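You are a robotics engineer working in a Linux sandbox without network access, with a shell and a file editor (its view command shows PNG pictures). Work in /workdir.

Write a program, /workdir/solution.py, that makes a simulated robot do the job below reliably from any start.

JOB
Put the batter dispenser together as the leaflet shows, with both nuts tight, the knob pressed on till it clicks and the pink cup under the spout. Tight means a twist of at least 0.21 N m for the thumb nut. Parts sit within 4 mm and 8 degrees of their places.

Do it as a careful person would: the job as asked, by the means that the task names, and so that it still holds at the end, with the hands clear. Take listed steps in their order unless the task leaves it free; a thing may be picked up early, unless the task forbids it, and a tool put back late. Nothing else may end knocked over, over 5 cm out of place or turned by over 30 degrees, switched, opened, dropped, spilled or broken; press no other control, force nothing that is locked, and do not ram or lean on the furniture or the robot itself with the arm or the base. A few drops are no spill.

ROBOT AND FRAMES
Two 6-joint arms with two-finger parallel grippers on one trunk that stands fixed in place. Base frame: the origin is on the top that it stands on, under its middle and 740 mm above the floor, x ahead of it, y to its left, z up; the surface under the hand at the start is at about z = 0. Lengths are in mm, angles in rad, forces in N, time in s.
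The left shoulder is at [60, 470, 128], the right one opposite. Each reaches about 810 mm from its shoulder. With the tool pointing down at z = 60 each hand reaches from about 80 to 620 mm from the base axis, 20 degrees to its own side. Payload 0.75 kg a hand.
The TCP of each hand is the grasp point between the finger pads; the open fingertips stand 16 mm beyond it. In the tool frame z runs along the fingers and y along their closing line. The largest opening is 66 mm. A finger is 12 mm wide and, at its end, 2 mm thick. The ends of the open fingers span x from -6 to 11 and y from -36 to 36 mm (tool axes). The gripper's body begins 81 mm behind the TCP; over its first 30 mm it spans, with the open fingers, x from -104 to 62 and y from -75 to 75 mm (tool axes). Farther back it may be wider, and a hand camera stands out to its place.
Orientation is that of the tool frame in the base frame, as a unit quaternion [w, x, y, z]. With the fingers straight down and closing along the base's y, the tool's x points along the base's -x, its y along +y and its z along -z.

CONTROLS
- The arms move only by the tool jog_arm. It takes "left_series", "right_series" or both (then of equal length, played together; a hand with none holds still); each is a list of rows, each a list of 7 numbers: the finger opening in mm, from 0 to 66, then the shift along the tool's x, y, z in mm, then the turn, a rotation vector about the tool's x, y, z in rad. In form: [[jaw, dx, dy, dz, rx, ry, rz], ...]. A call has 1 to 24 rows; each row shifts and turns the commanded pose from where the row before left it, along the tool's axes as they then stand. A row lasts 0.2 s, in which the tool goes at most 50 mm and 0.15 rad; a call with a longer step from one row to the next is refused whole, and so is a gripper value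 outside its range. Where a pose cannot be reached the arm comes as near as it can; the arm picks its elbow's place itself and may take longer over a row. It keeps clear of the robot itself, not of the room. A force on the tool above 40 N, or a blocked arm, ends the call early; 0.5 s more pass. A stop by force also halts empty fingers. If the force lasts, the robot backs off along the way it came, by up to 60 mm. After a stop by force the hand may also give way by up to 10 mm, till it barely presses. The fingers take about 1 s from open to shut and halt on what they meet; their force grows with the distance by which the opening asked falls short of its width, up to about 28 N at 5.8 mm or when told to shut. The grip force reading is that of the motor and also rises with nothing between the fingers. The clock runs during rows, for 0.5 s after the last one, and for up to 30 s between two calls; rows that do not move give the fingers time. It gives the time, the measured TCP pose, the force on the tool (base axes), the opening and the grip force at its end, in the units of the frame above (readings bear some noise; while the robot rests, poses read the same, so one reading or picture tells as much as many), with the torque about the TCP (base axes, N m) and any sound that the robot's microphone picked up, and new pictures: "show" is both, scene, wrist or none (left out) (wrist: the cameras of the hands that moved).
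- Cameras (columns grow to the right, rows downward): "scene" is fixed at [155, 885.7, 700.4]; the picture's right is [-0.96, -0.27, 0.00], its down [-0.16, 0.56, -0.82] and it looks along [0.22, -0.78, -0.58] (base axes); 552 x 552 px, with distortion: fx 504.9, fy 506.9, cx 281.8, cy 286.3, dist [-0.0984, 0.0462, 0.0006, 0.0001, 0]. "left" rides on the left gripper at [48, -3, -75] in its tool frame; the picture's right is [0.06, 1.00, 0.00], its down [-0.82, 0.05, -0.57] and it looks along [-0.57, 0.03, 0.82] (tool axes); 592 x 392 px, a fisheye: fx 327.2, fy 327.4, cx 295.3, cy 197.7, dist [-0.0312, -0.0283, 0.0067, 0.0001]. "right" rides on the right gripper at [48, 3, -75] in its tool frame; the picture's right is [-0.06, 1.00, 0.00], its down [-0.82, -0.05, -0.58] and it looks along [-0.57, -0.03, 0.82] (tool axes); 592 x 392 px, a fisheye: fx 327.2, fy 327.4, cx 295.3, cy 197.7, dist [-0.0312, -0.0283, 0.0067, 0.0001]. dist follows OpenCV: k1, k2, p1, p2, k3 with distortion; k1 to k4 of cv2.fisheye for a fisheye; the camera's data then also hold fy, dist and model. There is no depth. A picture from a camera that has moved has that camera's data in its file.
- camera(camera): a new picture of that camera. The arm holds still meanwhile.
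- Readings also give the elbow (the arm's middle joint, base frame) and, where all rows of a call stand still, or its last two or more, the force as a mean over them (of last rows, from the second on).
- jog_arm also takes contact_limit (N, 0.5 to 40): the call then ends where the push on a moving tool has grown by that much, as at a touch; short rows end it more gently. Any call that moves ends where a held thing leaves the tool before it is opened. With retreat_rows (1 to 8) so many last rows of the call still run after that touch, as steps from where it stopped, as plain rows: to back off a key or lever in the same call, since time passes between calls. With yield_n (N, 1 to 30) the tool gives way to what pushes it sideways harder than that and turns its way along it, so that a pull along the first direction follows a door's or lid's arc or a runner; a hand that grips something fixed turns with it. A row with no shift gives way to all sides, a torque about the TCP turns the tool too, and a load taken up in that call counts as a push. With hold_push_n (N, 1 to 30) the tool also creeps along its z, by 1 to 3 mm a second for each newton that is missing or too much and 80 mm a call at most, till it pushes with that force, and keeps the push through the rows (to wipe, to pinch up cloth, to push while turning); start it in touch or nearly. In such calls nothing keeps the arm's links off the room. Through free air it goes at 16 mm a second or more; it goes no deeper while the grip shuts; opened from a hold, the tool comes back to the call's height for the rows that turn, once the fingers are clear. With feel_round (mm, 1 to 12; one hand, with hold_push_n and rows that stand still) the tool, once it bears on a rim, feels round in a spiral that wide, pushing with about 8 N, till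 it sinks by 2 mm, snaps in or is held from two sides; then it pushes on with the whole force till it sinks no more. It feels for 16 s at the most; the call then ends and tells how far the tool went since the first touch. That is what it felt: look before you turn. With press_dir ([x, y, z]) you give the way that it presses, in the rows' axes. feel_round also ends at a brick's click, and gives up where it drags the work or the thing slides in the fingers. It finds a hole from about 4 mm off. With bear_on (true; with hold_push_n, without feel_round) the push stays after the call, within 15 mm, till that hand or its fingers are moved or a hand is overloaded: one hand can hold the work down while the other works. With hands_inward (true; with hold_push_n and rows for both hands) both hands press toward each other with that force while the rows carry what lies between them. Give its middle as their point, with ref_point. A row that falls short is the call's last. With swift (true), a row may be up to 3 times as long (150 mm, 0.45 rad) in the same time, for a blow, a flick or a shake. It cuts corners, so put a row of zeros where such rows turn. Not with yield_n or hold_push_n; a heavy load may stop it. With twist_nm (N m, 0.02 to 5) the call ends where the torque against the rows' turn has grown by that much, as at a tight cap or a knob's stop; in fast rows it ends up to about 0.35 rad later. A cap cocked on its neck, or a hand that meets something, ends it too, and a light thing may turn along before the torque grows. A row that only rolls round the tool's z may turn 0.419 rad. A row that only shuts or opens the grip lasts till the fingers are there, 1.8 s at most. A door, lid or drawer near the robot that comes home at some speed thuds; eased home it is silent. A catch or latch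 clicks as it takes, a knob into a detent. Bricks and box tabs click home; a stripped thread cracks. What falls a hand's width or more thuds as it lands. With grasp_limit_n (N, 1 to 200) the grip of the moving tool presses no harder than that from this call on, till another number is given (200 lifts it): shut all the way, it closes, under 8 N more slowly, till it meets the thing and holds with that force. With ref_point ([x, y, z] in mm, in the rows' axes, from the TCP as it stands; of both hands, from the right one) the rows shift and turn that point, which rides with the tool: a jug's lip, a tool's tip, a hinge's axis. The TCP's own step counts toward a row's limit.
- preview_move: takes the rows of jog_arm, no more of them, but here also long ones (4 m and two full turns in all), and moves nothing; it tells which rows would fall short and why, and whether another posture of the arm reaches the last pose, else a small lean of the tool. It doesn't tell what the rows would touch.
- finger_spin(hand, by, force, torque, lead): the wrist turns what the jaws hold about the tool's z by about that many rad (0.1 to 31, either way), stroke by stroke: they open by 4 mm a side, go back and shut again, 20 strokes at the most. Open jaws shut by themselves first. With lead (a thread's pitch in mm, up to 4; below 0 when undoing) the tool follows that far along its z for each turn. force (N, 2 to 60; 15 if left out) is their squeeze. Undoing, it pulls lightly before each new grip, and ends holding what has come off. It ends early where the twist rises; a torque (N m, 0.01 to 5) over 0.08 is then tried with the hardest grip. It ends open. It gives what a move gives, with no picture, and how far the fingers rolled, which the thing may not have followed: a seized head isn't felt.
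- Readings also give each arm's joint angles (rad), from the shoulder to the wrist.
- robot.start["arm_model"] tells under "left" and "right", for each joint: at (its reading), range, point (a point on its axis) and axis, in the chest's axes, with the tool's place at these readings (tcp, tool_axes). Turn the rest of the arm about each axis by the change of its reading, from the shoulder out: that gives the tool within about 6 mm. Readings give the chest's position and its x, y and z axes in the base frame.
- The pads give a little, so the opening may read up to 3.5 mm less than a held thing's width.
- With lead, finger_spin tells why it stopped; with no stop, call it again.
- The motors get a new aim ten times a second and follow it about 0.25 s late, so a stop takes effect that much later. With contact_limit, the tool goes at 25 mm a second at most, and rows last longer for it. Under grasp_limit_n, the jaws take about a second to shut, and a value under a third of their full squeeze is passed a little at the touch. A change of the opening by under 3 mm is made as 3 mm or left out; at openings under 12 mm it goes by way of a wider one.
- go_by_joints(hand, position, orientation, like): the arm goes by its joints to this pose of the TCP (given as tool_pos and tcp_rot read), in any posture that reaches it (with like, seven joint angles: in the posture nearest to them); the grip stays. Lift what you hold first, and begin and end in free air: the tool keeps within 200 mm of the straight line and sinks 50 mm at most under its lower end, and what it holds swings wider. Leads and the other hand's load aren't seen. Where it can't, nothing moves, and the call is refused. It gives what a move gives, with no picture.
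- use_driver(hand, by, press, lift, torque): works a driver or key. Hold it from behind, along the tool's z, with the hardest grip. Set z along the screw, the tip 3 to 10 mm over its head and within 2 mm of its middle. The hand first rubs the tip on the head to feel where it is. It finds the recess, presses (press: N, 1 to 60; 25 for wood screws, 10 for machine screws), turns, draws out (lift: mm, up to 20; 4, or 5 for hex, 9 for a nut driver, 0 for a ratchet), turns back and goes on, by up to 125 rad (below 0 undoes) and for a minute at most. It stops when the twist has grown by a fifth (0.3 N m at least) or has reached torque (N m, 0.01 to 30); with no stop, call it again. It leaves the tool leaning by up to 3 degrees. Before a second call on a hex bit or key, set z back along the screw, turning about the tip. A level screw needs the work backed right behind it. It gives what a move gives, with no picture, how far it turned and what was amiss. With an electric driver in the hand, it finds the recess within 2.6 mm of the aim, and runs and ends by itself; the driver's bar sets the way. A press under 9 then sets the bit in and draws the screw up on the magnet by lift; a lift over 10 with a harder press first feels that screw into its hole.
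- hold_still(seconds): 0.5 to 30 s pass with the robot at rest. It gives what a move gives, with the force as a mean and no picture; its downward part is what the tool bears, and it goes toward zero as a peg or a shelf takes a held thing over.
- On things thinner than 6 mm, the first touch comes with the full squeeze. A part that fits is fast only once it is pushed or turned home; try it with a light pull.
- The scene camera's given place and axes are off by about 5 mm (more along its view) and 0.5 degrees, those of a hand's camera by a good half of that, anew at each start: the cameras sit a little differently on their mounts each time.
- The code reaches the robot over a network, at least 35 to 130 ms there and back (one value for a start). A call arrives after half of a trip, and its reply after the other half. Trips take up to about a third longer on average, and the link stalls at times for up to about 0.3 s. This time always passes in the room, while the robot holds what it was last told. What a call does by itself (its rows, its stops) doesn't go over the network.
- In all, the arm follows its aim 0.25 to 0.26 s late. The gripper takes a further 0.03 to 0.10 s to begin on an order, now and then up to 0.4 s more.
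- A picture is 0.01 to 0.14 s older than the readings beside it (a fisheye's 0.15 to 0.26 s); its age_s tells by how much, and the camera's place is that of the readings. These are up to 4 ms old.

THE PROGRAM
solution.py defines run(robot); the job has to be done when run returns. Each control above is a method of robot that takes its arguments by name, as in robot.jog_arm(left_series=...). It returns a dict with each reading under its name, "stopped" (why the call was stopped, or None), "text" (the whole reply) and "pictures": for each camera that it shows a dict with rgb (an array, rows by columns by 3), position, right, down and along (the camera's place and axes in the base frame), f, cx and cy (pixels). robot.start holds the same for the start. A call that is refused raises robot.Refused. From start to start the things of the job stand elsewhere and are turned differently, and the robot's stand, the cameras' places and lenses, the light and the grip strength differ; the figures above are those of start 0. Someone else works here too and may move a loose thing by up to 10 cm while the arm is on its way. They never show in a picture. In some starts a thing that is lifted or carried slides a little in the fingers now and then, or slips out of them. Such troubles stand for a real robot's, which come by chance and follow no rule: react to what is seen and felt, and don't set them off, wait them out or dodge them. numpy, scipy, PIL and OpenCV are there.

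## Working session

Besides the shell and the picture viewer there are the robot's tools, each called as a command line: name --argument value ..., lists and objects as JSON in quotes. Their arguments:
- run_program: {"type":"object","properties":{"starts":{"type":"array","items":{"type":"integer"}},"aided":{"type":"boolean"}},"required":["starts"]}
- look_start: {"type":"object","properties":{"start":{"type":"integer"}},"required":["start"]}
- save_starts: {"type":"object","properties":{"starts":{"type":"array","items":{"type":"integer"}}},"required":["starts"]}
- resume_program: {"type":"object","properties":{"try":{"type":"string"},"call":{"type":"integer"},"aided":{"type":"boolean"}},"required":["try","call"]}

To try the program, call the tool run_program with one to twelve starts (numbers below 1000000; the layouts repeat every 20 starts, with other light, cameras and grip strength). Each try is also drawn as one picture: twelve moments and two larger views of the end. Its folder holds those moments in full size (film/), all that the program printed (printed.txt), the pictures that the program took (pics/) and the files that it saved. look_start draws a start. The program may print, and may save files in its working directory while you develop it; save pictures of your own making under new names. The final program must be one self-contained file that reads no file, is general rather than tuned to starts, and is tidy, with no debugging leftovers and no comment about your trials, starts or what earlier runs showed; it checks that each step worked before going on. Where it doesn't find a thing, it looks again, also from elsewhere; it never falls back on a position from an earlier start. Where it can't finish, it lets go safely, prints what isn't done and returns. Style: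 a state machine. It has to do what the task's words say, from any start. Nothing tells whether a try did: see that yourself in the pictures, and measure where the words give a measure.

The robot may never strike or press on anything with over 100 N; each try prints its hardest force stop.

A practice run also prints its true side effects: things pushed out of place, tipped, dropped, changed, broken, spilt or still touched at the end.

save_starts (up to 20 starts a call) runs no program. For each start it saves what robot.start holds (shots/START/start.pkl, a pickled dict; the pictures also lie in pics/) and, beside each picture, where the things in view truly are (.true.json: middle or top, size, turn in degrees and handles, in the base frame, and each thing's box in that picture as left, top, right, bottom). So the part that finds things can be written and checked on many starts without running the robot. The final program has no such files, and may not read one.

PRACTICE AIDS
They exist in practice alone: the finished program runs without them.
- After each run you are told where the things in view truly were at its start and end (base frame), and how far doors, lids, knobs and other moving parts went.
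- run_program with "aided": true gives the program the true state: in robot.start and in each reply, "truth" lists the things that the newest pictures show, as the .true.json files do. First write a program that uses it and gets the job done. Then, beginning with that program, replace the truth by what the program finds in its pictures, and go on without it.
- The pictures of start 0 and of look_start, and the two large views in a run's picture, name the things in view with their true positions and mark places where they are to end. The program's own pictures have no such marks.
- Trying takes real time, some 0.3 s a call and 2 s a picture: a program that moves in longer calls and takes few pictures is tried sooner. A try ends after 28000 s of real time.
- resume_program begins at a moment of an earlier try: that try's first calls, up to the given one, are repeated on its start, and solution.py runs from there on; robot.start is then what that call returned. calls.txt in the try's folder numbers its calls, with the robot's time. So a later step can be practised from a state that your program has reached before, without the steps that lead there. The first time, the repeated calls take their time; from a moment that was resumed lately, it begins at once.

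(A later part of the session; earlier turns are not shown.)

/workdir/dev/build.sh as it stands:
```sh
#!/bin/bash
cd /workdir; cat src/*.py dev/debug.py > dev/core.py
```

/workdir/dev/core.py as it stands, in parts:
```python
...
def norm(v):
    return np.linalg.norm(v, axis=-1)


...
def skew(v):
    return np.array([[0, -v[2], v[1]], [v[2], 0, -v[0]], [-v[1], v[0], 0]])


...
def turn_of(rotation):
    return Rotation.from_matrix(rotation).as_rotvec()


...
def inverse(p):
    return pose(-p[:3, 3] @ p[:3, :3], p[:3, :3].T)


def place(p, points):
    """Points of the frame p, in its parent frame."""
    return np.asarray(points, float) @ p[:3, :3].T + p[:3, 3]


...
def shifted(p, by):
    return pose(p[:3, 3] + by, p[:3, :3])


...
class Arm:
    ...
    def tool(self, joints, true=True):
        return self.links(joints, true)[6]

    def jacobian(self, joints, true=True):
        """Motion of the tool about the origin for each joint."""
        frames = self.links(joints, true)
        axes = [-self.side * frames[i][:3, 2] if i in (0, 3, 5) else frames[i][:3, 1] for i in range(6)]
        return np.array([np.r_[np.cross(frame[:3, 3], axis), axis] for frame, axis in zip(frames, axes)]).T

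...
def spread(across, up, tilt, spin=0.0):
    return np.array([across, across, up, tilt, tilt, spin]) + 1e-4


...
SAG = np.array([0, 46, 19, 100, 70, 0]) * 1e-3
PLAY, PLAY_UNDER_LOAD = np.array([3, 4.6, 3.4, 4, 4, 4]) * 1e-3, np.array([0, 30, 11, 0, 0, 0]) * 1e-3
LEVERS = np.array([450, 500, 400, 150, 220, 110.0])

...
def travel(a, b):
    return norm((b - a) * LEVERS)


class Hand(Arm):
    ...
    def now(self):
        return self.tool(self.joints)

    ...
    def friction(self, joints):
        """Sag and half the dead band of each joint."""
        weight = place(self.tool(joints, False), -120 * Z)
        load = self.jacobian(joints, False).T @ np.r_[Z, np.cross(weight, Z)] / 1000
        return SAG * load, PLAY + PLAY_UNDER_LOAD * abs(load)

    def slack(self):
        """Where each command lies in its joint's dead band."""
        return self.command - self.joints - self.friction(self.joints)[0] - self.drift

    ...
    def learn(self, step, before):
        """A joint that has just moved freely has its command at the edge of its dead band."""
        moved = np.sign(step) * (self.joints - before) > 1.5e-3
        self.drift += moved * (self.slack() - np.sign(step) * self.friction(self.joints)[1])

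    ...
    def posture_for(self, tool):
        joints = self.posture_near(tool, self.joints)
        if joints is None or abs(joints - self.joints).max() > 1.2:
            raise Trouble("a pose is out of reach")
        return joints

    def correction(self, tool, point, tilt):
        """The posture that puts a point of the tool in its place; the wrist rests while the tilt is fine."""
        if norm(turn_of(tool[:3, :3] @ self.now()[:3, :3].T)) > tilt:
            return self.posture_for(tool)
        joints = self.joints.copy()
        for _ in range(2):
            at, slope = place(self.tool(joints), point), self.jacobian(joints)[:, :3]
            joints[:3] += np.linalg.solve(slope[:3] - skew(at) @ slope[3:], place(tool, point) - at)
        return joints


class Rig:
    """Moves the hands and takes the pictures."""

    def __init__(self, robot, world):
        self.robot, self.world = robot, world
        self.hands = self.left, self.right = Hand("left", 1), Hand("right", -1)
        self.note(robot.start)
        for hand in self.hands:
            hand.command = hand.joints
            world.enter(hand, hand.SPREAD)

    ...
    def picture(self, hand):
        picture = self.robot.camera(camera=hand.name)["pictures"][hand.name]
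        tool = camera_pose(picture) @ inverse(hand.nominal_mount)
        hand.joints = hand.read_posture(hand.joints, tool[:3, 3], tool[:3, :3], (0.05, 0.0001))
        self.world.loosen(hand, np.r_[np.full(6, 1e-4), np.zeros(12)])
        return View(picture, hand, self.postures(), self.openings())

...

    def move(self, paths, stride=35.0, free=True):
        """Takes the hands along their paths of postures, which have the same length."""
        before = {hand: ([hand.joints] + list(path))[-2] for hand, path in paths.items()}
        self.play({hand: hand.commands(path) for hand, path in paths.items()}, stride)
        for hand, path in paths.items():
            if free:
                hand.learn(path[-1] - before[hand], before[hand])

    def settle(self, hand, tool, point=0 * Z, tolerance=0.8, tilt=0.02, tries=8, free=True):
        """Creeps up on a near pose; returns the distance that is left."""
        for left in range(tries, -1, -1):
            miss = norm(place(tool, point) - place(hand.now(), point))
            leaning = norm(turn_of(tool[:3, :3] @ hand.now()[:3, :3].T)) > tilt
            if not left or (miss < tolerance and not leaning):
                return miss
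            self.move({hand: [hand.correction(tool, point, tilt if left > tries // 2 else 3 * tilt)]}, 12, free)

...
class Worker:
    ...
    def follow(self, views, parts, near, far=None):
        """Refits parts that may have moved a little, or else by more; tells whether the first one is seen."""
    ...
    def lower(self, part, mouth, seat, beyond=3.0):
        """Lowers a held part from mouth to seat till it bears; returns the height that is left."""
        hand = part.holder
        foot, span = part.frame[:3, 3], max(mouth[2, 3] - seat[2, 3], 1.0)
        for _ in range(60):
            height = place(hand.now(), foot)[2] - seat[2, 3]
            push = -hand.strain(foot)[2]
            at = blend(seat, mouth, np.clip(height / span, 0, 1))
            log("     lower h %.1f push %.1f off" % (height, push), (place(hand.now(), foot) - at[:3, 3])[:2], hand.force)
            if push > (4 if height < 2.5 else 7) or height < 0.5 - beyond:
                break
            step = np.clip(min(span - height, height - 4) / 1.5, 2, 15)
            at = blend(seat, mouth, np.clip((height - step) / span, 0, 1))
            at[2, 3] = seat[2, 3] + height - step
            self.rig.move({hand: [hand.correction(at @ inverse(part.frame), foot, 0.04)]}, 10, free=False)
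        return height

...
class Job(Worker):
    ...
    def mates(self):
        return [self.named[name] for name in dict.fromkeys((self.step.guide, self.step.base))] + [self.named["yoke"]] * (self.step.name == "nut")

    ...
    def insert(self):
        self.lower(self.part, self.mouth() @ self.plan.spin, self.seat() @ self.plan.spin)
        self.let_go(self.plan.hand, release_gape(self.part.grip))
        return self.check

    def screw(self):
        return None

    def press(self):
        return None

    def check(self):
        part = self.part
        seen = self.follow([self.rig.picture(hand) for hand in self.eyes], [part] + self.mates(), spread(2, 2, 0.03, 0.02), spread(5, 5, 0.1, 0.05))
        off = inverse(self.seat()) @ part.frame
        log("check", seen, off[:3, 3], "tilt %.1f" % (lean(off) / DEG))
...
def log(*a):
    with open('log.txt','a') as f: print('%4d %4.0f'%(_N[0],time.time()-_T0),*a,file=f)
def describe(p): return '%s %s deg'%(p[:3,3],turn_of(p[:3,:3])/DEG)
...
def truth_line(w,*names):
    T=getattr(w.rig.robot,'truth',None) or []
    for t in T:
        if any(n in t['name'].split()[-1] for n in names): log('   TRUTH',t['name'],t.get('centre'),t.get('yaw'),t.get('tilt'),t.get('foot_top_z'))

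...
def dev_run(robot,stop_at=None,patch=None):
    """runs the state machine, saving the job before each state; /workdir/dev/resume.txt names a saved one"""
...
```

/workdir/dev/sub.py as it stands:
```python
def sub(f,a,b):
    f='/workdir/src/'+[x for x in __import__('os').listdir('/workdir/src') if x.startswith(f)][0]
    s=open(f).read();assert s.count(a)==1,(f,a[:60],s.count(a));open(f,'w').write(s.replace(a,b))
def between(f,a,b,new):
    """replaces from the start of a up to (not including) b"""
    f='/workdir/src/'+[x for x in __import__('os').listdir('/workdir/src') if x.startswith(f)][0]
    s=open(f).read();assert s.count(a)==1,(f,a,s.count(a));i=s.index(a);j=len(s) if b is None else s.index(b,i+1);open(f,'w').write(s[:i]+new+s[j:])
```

View /workdir/view/a.jpg

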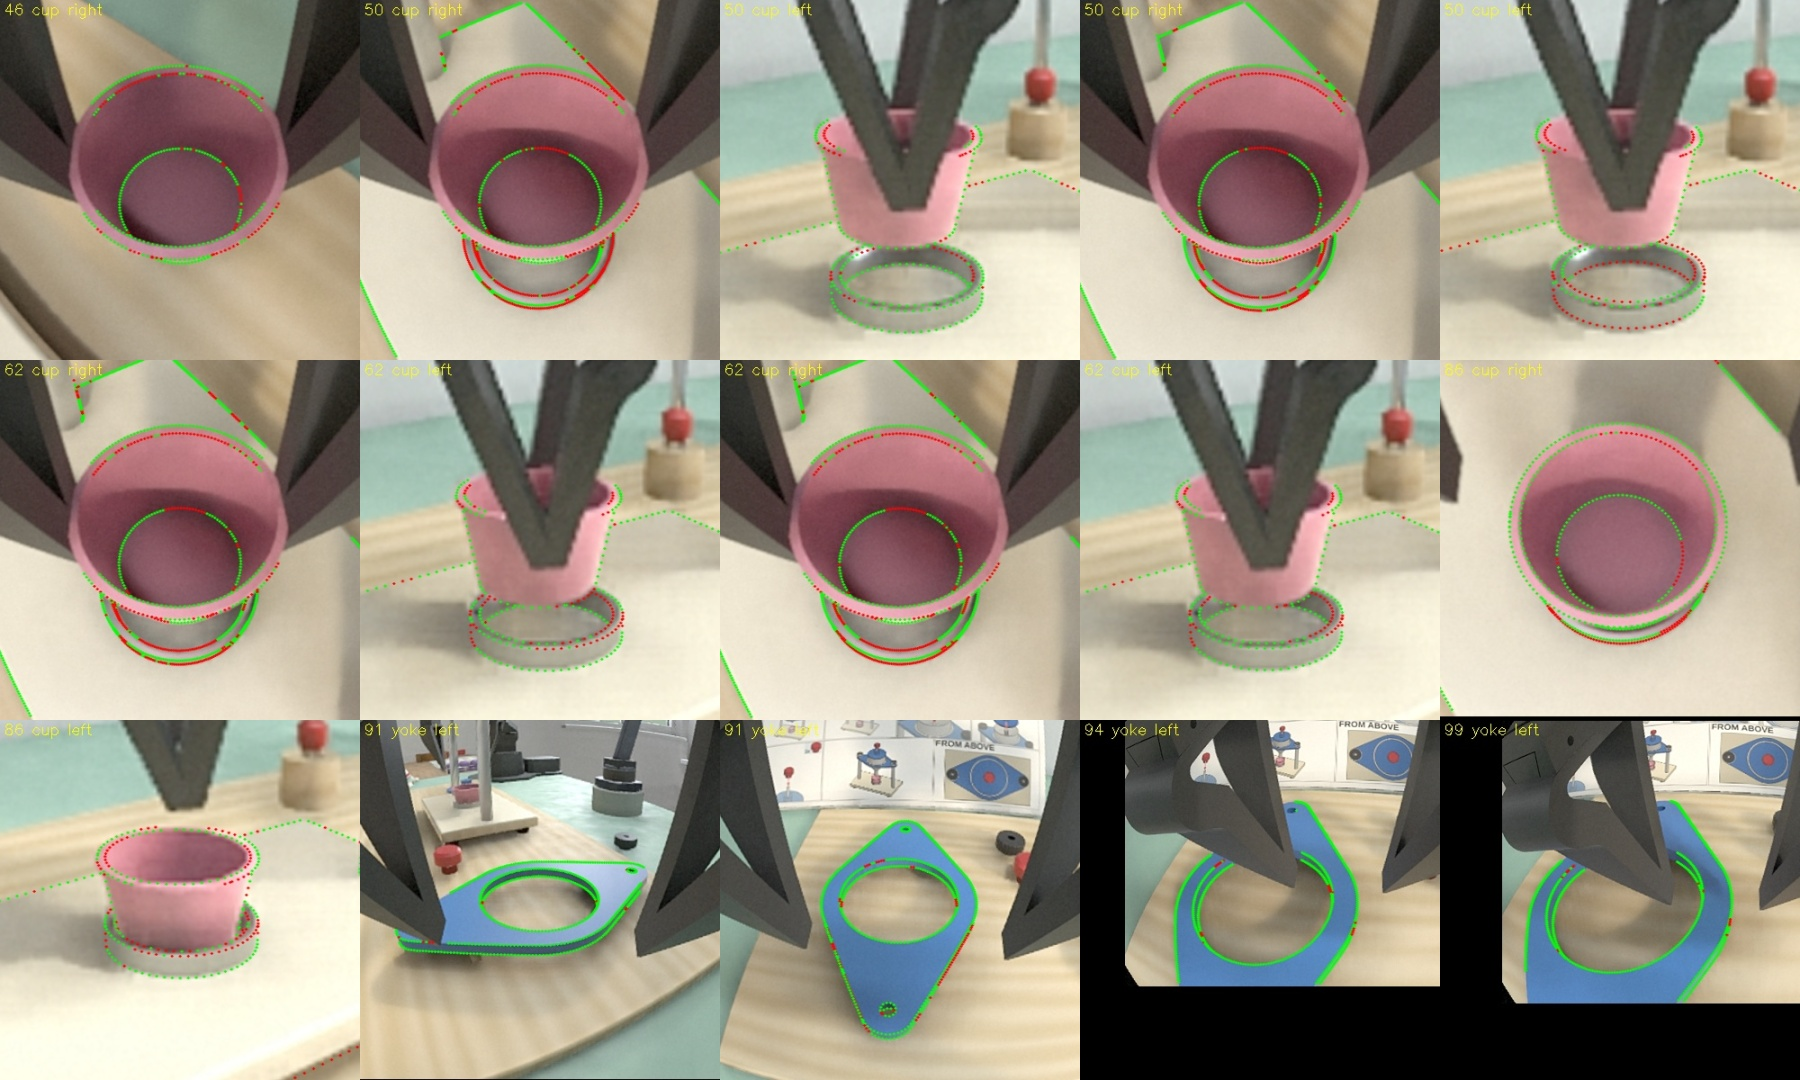

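```bash
cd /workdir; cat >> dev/debug.py <<'E'
_move=Rig.move
TRACE=[False]
def _mv(s,paths,stride=35.0,free=True):
    b={h:(h.joints,h.command,h.slack()) for h in paths}
    _move(s,paths,stride,free)
    for h,p in paths.items():
        if TRACE[0] and travel(p[-1],b[h][0])<25:
            log('       want',(p[-1]-b[h][0])*1e3,'cmd',(h.command-b[h][1])*1e3,'got',(h.joints-b[h][0])*1e3,'slack',b[h][2]*1e3,'play',h.friction(h.joints)[1][:3]*1e3)
Rig.move=_mv
E
dev/build.sh; cat > solution.py <<'E'
import sys;sys.path.insert(0,'/workdir/dev')
from core import *
def run(robot):
    TRACE[0]=True
    dev_run(robot,lambda j,s:s=='insert' and j.step.name=='yoke')
E
ls runs/014_start34/states; echo /workdir/runs/014_start34/states/0046_approach.pkl > dev/resume.txt
```

```text
0000_survey.pkl
0028_next_step.pkl
0032_choose_grasp.pkl
0032_pick.pkl
0046_approach.pkl
0072_insert.pkl
0084_check.pkl
0086_next_step.pkl
0091_choose_grasp.pkl
0091_pick.pkl
0106_approach.pkl
0125_insert.pkl
0140_check.pkl
0142_next_step.pkl
0146_choose_grasp.pkl
0146_pick.pkl
0162_approach.pkl
0188_screw.pkl
```

resume_program --try "014_start34" --call 46 --aided true

```text
start 34: the program ran to its end; ended at 204 s after 65 calls; force stops 0; side effects: dispenser yoke is still touched; picture: runs/015_start34/film.png
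truly, at the start (base frame, mm): dispenser stand middle [281.0, -22.0, 103.0], turned -90.0 degrees; small pink cup middle [408.0, -90.0, 27.0], turned -168.0 degrees; funnel yoke middle [301.0, 263.0, 28.0], turned 0.0 degrees; batter funnel middle [450.0, -338.0, 80.0], turned -39.0 degrees; valve rod middle [416.0, -207.0, 105.0], turned -90.0 degrees; valve spring middle [411.0, 16.0, 26.0], turned 103.0 degrees; funnel lid middle [229.0, -250.0, 27.0], turned 28.0 degrees; thumb nut middle [119.0, 159.0, 9.0], turned 144.0 degrees; thumb nut middle [396.0, 153.0, 21.0], turned 5.0 degrees; valve knob middle [349.0, 146.0, 25.0], turned -170.0 degrees; dispenser board middle [316.0, -22.0, 20.0], turned -90.0 degrees; dispenser leaflet middle [594.0, 285.0, 133.0], turned -89.0 degrees
truly, at the end (base frame, mm): dispenser stand middle [281.0, -22.0, 103.0], turned -90.0 degrees; small pink cup middle [281.0, -20.0, 53.0], turned -150.0 degrees; funnel yoke middle [280.0, -25.0, 200.0], turned -90.0 degrees; batter funnel middle [450.0, -338.0, 80.0], turned -39.0 degrees; valve rod middle [416.0, -207.0, 105.0], turned -90.0 degrees; valve spring middle [411.0, 16.0, 26.0], turned 103.0 degrees; funnel lid middle [229.0, -250.0, 27.0], turned 28.0 degrees; thumb nut middle [119.0, 159.0, 9.0], turned 144.0 degrees; thumb nut middle [396.0, 153.0, 21.0], turned 5.0 degrees; valve knob middle [349.0, 146.0, 25.0], turned -170.0 degrees; dispenser board middle [316.0, -22.0, 20.0], turned -90.0 degrees
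```

```bash
cd /workdir; d=$(ls -d runs/015*); echo $d; grep -v bonus $d/log.txt | cut -c1-230; tail -5 $d/printed.txt
```

```text
runs/015_start34
  46   30 STATE approach cup in the ring
  50   35    follow cup 5 0.67 400 [64. 75. 68. 63.]
  50   35    follow cup 24 0.66 400 [63. 76. 68. 67.]
  51   36        want [ -1.    6.3  20.8   7.7 -12.4  -3.9] cmd [ -5.5  42.1  20.8   7.8 -12.3 -10.1] got [ 0.8  3.7 18.4  4.8 -8.6 -1. ] slack [  2.1 -20.   10.7   8.9  -7.4   3. ] play [ 3.  19.7  6.6]
  52   37        want [-0.5  4.6 -1.1  0.   0.   0. ] cmd [ -0.5   4.6 -13.   -0.    0.   -0. ] got [-0.6 -0.1  3.7  2.5 -2.1 -0.1] slack [-4.2 19.7  6.6  4.  -4.  -6.1] play [ 3.  19.7  6.6]
  53   37        want [-1.   3.6 -2.8  0.   0.   0. ] cmd [-1.   3.6 -2.8 -0.   0.  -0. ] got [-0.2  3.7 -1.9  0.1  0.2 -1.9] slack [ -4.1  24.4 -10.1   1.5  -1.9  -6. ] play [ 3.  19.7  6.6]
  54   38        want [-0.9 -0.  -1.1  0.   0.   0. ] cmd [-0.9 -0.  -1.1  0.  -0.  -0. ] got [-0.4  0.5 -2.1 -0.  -0.4 -0. ] slack [-4.9 19.7 -6.6  1.4 -2.1 -4.1] play [ 3.  19.7  6.6]
  54   38    lined up miss 0.42 [0.  0.4 7. ] [-0. -0. -0.] deg
  56   39    follow cup 5 0.71 395 [66. 91. 79. 70.]
  56   39    follow cup 24 0.72 395 [66. 91. 79. 66.]
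  57   40        want [-0.6  9.5  0.4  0.   0.   0. ] cmd [-0.6  9.5  7.1 -0.   0.1 -0. ] got [-0.4  5.9  4.1  0.4 -4.5 -1.2] slack [-5.9 16.3 -1.3  2.  -4.  -5.3] play [ 3.  19.8  6.6]
  58   41        want [-0.3  1.2  0.5  0.   0.   0. ] cmd [-0.3  1.2  0.5 -0.   0.  -0. ] got [-0.1  0.3  1.4 -0.  -0.2 -0. ] slack [-6.1 19.8  6.6  1.6  0.6 -4.1] play [ 3.  19.8  6.6]
  58   41    lined up miss 0.26 [-0.2 -0.   2.2] [-0.4  0.2  0. ] deg
  58   41 STATE insert cup in the ring
  58   41      lower h 10.2 push 0.4 off [-0.2 -0.1] [ 0.4 -0.1  1.7]
  59   41        want [-0.2  5.  -1.8  0.   0.   0. ] cmd [ -0.2   5.  -12.8  -0.    0.   -0. ] got [-1.   2.9 -0.2 -0.  -4.5 -1. ] slack [-6.3 20.6  5.7  1.6  0.8 -4.1] play [ 3.  19.8  6.6]
  59   41      lower h 8.7 push 1.4 off [0.7 0.4] [-2.  -3.2  1. ]
  60   42        want [0.9 3.1 1.5 0.  0.  0. ] cmd [ 8.8  3.1 13.8 -0.   0.  -0. ] got [ 1.9  3.8  4.2  1.7  0.8 -2. ] slack [-5.5 22.8 -6.9  1.6  5.3 -3.1] play [ 3.  19.8  6.6]
  60   42      lower h 5.6 push 1.2 off [-1.2 -0.5] [1.  0.4 1.4]
  61   42        want [-1.6  7.1 -5.4  0.   0.   0. ] cmd [ -5.5   7.1 -13.3  -0.    0.   -0. ] got [-0.8  2.7 -0.9  0.3 -1.2 -2. ] slack [ 1.4 22.1  2.6 -0.1  4.5 -1.1] play [ 3.  19.8  6.6]
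  61   42      lower h 4.5 push 2.4 off [-0.7 -0.4] [-3.4 -4.8  0. ]
  62   43        want [-0.9  6.3 -4.1  0.   0.   0. ] cmd [-0.9  6.3 -4.1 -0.   0.  -0. ] got [ -0.3  14.1 -13.5  -2.1   6.4   0. ] slack [-3.2 26.4 -9.7 -0.5  5.7  0.9] play [ 3.  19.9  6.6]
  62   43      lower h 1.3 push -0.0 off [0.5 0.5] [-4.1 -6.1 -0.1]
  63   43        want [0.4 3.2 1.3 0.  0.  0. ] cmd [ 6.6  3.2  6.9 -0.   0.  -0. ] got [ 1.2  3.1 -0.3 -0.3 -1.8  2. ] slack [-3.8 18.7 -0.3  1.7 -0.7  0.9] play [ 3.  19.9  6.6]
  63   43      lower h -0.1 push 0.1 off [0.1 1. ] [ 0.2 -1.5  1. ]
  64   44        want [-0.6  2.7  2.3  0.   0.   0. ] cmd [-4.6  2.7  2.3 -0.   0.  -0. ] got [ 0.8  0.4  3.   0.2 -2.2  0. ] slack [ 1.7 18.9  6.9  2.   1.1 -1.1] play [ 3.  19.9  6.6]
  64   44      lower h -1.2 push 0.7 off [-0.4  0.7] [-0.1  1.3  5. ]
  65   45        want [-1.4  3.7  0.5  0.   0.   0. ] cmd [-1.4  3.7  0.5 -0.   0.  -0. ] got [ 0.   0.   0.4 -0.   0.3 -0. ] slack [-3.7 21.2  6.1  1.8  3.3 -1.1] play [ 3.  19.9  6.6]
  65   45      lower h -1.3 push 2.5 off [-0.5  0.6] [-2.3 -3.1  4.3]
  66   46        want [-1.4  4.1 -0.2  0.   0.   0. ] cmd [ -1.4   4.1 -11.7  -0.    0.   -0. ] got [-1.1  3.6 -6.3  2.4  5.4 -2. ] slack [-5.1 24.9  6.3  1.8  3.1 -1.1] play [ 3.  19.9  6.6]
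  66   46      lower h -1.3 push 2.8 off [-0.3  0.9] [-4.1 -6.3  3.9]
  67   47        want [-1.3  3.3  1.2  0.   0.   0. ] cmd [-1.3  3.3  5.6 -0.   0.  -0. ] got [-0.1  0.9  2.4 -0.  -3.9  3.9] slack [-5.4 25.5  0.8 -0.6 -2.3  0.9] play [ 3.  19.9  6.6]
  67   47      lower h -2.4 push 4.0 off [-0.2  0.9] [-2.1 -3.4  5.1]
  69   48 STATE check cup in the ring
  71   50    follow cup 5 0.83 441 [89. 68. 77. 72.]
  71   50 check True [ 1.4 -0.3 -1.3] tilt 0.2
  71   50    TRUTH dispenser stand [281.0, -22.0, 103.0] -90.0 0 [12.0, 193.0]
  71   50    TRUTH small pink cup [281.0, -20.0, 53.0] -150.0 0 [38.0, 68.0]
  71   50 STATE next_step cup in the ring
  76   55 STATE choose_grasp yoke on the posts
  76   55 plan left 0.34 pitch 15 None
  76   55 STATE pick yoke on the posts
  79   57    follow yoke 5 0.94 488 [94.]
  80   58        want [-1.  32.4 -4.   0.   0.   0. ] cmd [-1.  32.4 -3.8  0.   0.2 -0. ] got [-0.4 29.5 -3.9 -7.6 -1.   5.2] slack [-2.5 14.2 -5.9 -5.1 -2.9 -3.7] play [ 3.  14.6  6.3]
  81   58        want [  3.6 -11.7  22.5 -10.1 -32.8   6.3] cmd [  9.1 -37.6  33.9 -15.8 -34.2  18.5] got [  8.7  -5.4  20.4 -14.2 -30.2  16. ] slack [-3.1 14.6 -6.3  2.5 -1.9 -9. ] play [ 3.  14.5  6.3]
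  82   58        want [-3.1 -5.1  1.   0.   0.   0. ] cmd [-8.5 -5.1  1.  -0.  -0.  -0. ] got [-6.5 -5.2  2.1  1.8 -0.2 -5.1] slack [  3.  -14.5   6.3  -4.   -4.    4. ] play [ 3.  14.4  6.3]
  83   58        want [ -7.5  29.2  12.   -7.3 -45.    2.4] cmd [ -7.5  55.2  12.1  -7.3 -45.    2.4] got [ -5.9  26.2  14.5 -11.4 -45.9  10. ] slack [ -3.  -14.4   6.3  -5.8  -3.8   9.1] play [ 3.  14.5  6.2]
  84   59    follow yoke 5 0.98 524 [98.]
  85   59        want [-3.9 28.3 -6.9  0.   0.   0. ] cmd [ -3.9  28.2 -17.4   0.    0.1  -0. ] got [-3.7 23.7 -1.9 -1.2 -4.6 -0.8] slack [-2.8 14.7  5.7 -4.7 -2.6  5.2] play [ 3.  14.5  6.2]
  86   60        want [ -8.9  18.   17.1  -8.9 -51.7   4.8] cmd [ -8.9  18.   28.3  -8.9 -56.9   4.8] got [ -9.4  18.7  10.   -5.  -46.2   4. ] slack [-3.  14.5 -6.2 -3.5  2.   6. ] play [ 3.  14.6  6.1]
  87   60        want [-3.4 20.6 -3.8  0.   0.   0. ] cmd [ -3.4  20.6 -14.7   0.    0.1  -0. ] got [-2.2 17.5 -0.7 -1.8 -5.7 -0. ] slack [-3.  14.6  6.1 -4.  -4.   4. ] play [ 3.  14.6  6.1]
  88   61    grip miss 0.7 opening 13.3
  90   62    follow yoke 5 0.91 395 [91.]
  90   62    in hand [-0.6  0.8 -1.6] [ 0.5 -0.6 -0.3] deg
  90   62 STATE approach yoke on the posts
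  94   68    follow yoke 5 0.78 856 [93. 65. 89. 81.]
  95   68        want [-1.  12.1 10.5  0.   0.   0. ] cmd [-5.9 12.1 19.   0.   0.1 -0. ] got [-1.2  6.  12.  -2.3 -2.6  0. ] slack [ 2.4 17.4 -3.   3.   3.9 -3.9] play [ 3.  19.5  6.9]
  96   69        want [1.  4.9 1.2 0.  0.  0. ] cmd [ 5.7  4.9  1.2  0.   0.  -0. ] got [ 2.   2.3  4.3 -0.   1.   0.1] slack [-2.3 19.5  6.9  5.4  6.5 -3.9] play [ 3.  19.5  6.9]
  97   69        want [ -4.1  -9.1  17.3   7.4 -20.7  -9.7] cmd [ -9.5 -44.   17.3   7.5 -29.5  -9.7] got [ -8.7  -0.7  13.   10.2 -21.5  -7. ] slack [ 3.  19.5  6.9  5.4  5.5 -4. ] play [ 3.  19.5  6.9]
  98   70        want [ 3.6 -8.5  4.3  0.   0.   0. ] cmd [ 9.  -8.4  4.3 -0.  -0.  -0. ] got [ 5.8 -8.6  7.2 -1.7 -5.  -4. ] slack [ -3.  -23.8   6.9   4.   -4.   -4. ] play [ 3.  19.4  6.9]
  99   70        want [-1.6 -2.9  2.7  0.   0.   0. ] cmd [-7.  -2.9  2.7 -0.  -0.  -0. ] got [-2.6 -4.5  5.7  1.3 -1.7 -5. ] slack [  3.  -19.4   6.9   5.7   1.    0. ] play [ 3.  19.4  6.9]
  99   70    lined up miss 0.24 [-0.2  0.1  6.9] [ 0.  -0.2 -0.2] deg
 101   72    follow yoke 5 0.8 850 [93. 69. 83. 80.]
 102   72        want [-0.4  7.   3.3  0.   0.   0. ] cmd [-0.4 43.1  3.3  0.   0.1 -0. ] got [-3.4  0.7  2.9  0.4  1.4 -1.3] slack [ -3.7 -20.6   8.6   4.2   2.8   3.7] play [ 3.  19.4  6.9]
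 103   73        want [ 2.8  6.8 -0.6  0.   0.   0. ] cmd [  8.2   6.8 -13.    0.    0.   -0. ] got [ 5.8  6.9 -1.1 -0.4 -3.1  2. ] slack [-3.  21.8  6.9  3.8  1.4  5. ] play [ 3.  19.5  6.9]
 104   73        want [-2.7 -1.4  3.   0.   0.   0. ] cmd [ -8.1 -36.4  13.5   0.    0.   -0. ] got [-2.7 -0.1 -2.4  0.1  3.7 -2. ] slack [ 3.  19.5 -5.   4.3  4.5  3. ] play [ 3.  19.5  6.9]
 105   74        want [-0.2  0.3  2.3  0.   0.   0. ] cmd [-0.2 32.8  2.3  0.   0.  -0. ] got [-0.8  0.5  6.3 -1.5 -1.4  2.1] slack [ -3.  -16.9  10.8   4.2   0.9   5. ] play [ 3.  19.5  6.9]
 106   75        want [ 1.3 -0.6 -3.   0.   0.   0. ] cmd [  6.1 -31.6 -15.4  -0.   -0.   -0. ] got [ 2.2  0.6 -4.   1.6  1.2 -0.1] slack [-2.4 15.4  6.9  5.7  2.2  2.9] play [ 3.  19.5  6.9]
 107   76        want [-1.6 -0.6 -0.2  0.   0.   0. ] cmd [-7.  -0.6 -0.2 -0.  -0.  -0. ] got [-4.2 -1.4 -0.   2.4 -3.2 -3.8] slack [  3.  -16.7  -6.9   4.1   1.1   3.1] play [ 3.  19.5  6.9]
 108   76        want [ 1.6 -1.4  3.6  0.   0.   0. ] cmd [ 7.  -1.4 16.1  0.   0.  -0. ] got [ 6.  -0.4  1.1 -0.6  1.3  6.9] slack [ -3.  -16.   -7.    1.6   4.3   6.9] play [ 3.  19.5  6.9]
 109   77        want [-3.9  0.5 -0.2  0.   0.   0. ] cmd [ -9.3  33.  -13.7   0.    0.   -0. ] got [-6.4  1.8 -6.6 -3.7  4.9 -1.1] slack [  3.  -16.9   8.    2.2   3.   -0. ] play [ 3.  19.5  6.9]
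 110   77        want [3.8 1.2 2.2 0.  0.  0. ] cmd [ 9.2  1.2 14.6  0.   0.  -0. ] got [2.7 2.7 3.4 1.5 2.2 0.1] slack [-3.  19.5 -6.9  5.9 -1.9  1.1] play [ 3.  19.5  6.9]
 111   78        want [ 0.5 -0.4 -3.4  0.   0.   0. ] cmd [  0.5 -35.5 -15.8  -0.   -0.   -0. ] got [ 1.6 -0.4 -2.8  0.3 -2.6 -2. ] slack [ 3.  19.5  6.9  4.4 -4.1  1. ] play [ 3.  19.5  6.9]
 111   78    lined up miss 0.89 [ 0.7 -0.4  2. ] [-0.3  0.2 -0.2] deg
 111   78 STATE insert yoke on the posts
```

```bash
cd /workdir/dev; python3 - <<'E'
from sub import *
sub('70',"np.array([3, 4.6, 3.4, 4, 4, 4]) * 1e-3","np.array([2, 4.6, 3, 4, 4, 4]) * 1e-3")
between('70',"    def correction(","\n\nclass Rig",'''    def correction(self, tool, point, tilt):
        """The posture that puts a point of the tool in its place. The wrist rests while the tilt
        is fine, and no joint turns back through its dead band for a trifle."""
        if norm(turn_of(tool[:3, :3] @ self.now()[:3, :3].T)) > tilt:
            return self.posture_for(tool)
        joints = self.joints.copy()
        for _ in range(2):
            at, slope = place(self.tool(joints), point), self.jacobian(joints)[:, :3]
            slope = slope[:3] - skew(at) @ slope[3:]
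            joints[:3] += np.linalg.solve(slope, place(tool, point) - at)
        step = (joints - self.joints)[:3]
        trifling = (norm(slope.T * LEVEL_FIRST) * abs(step) < 0.3) & (step * self.slack()[:3] < 0)
        joints[:3] -= step * trifling
        return joints
''')
sub('70',"LEVERS = np.array([450, 500, 400, 150, 220, 110.0])","LEVERS, LEVEL_FIRST = np.array([450, 500, 400, 150, 220, 110.0]), np.array([1, 1, 0.4])")
sub('70',"""        moved = np.sign(step) * (self.joints - before) > 1.5e-3
        self.drift += moved * (""","""        moved = np.clip(np.sign(step) * (self.joints - before) / 0.012, 0, 1)
        self.drift += moved * (""")
sub('70',"""    def move(self, paths, stride=35.0, free=True):""","""    def move(self, paths, stride=35.0, free=True):""")
sub('70',"for hand, path in paths.items()}, stride)","for hand, path in paths.items()}, stride, 1 if stride > 14 else 3)")
sub('70',"miss = norm(place(tool, point) - place(hand.now(), point))","miss = norm((place(tool, point) - place(hand.now(), point)) * LEVEL_FIRST)")
between('90',"    def screw(self):","    def press(self):",'''    def screw(self):
        part, hand, rig = self.part, self.plan.hand, self.rig
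        mouth = self.mouth() @ self.plan.spin
        left = self.lower(part, mouth, shifted(mouth, -5 * Z))
        self.follow([rig.picture(each) for each in self.eyes], [part] + self.mates(), spread(1, 1, 0.03, 0.01))
        log("   nut at", describe(inverse(mouth) @ hand.now() @ part.frame), hand.joints)
        truth_line(self, "nut", "stand")
        return self.check

''')
sub('86',"self.rig.move({hand: [hand.correction(at @ inverse(part.frame), foot, 0.04)]}, 10, free=False)","self.rig.move({hand: [hand.correction(at @ inverse(part.frame), foot, 0.04)]}, 10, free=False)")
E
sed -i 's/def _mv(s,paths,stride=35.0,free=True):/def _mv(s,paths,stride=35.0,free=True):/' debug.py; ./build.sh; cd ..; cat > solution.py <<'E'
import sys;sys.path.insert(0,'/workdir/dev')
from core import *
def run(robot):
    TRACE[0]=True
    dev_run(robot,lambda j,s:s=='check' and j.step.name=='nut')
E
echo /workdir/runs/014_start34/states/0106_approach.pkl > dev/resume.txt
```

```text
(no output)
```

resume_program --try "014_start34" --call 106 --aided true

```text
start 34: the program ran to its end; ended at 323 s after 76 calls; force stops 0; side effects: yoke nut is still touched; picture: runs/016_start34/film.png
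truly, at the start (base frame, mm): dispenser stand middle [281.0, -22.0, 103.0], turned -90.0 degrees; small pink cup middle [408.0, -90.0, 27.0], turned -168.0 degrees; funnel yoke middle [301.0, 263.0, 28.0], turned 0.0 degrees; batter funnel middle [450.0, -338.0, 80.0], turned -39.0 degrees; valve rod middle [416.0, -207.0, 105.0], turned -90.0 degrees; valve spring middle [411.0, 16.0, 26.0], turned 103.0 degrees; funnel lid middle [229.0, -250.0, 27.0], turned 28.0 degrees; thumb nut middle [119.0, 159.0, 9.0], turned 144.0 degrees; thumb nut middle [396.0, 153.0, 21.0], turned 5.0 degrees; valve knob middle [349.0, 146.0, 25.0], turned -170.0 degrees; dispenser board middle [316.0, -22.0, 20.0], turned -90.0 degrees; dispenser leaflet middle [594.0, 285.0, 133.0], turned -89.0 degrees
truly, at the end (base frame, mm): dispenser stand middle [282.0, -22.0, 103.0], turned -90.0 degrees; small pink cup middle [282.0, -21.0, 53.0], turned -151.0 degrees; funnel yoke middle [281.0, -23.0, 176.0], turned -90.0 degrees; batter funnel middle [450.0, -338.0, 80.0], turned -39.0 degrees; valve rod middle [416.0, -207.0, 105.0], turned -90.0 degrees; valve spring middle [411.0, 16.0, 26.0], turned 103.0 degrees; funnel lid middle [229.0, -250.0, 27.0], turned 28.0 degrees; thumb nut middle [119.0, 159.0, 9.0], turned 144.0 degrees; thumb nut middle [282.0, 73.0, 196.0], turned -27.0 degrees; valve knob middle [349.0, 146.0, 25.0], turned -170.0 degrees; dispenser board middle [316.0, -22.0, 20.0], turned -90.0 degrees; dispenser leaflet middle [594.0, 285.0, 133.0], turned -89.0 degrees
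```

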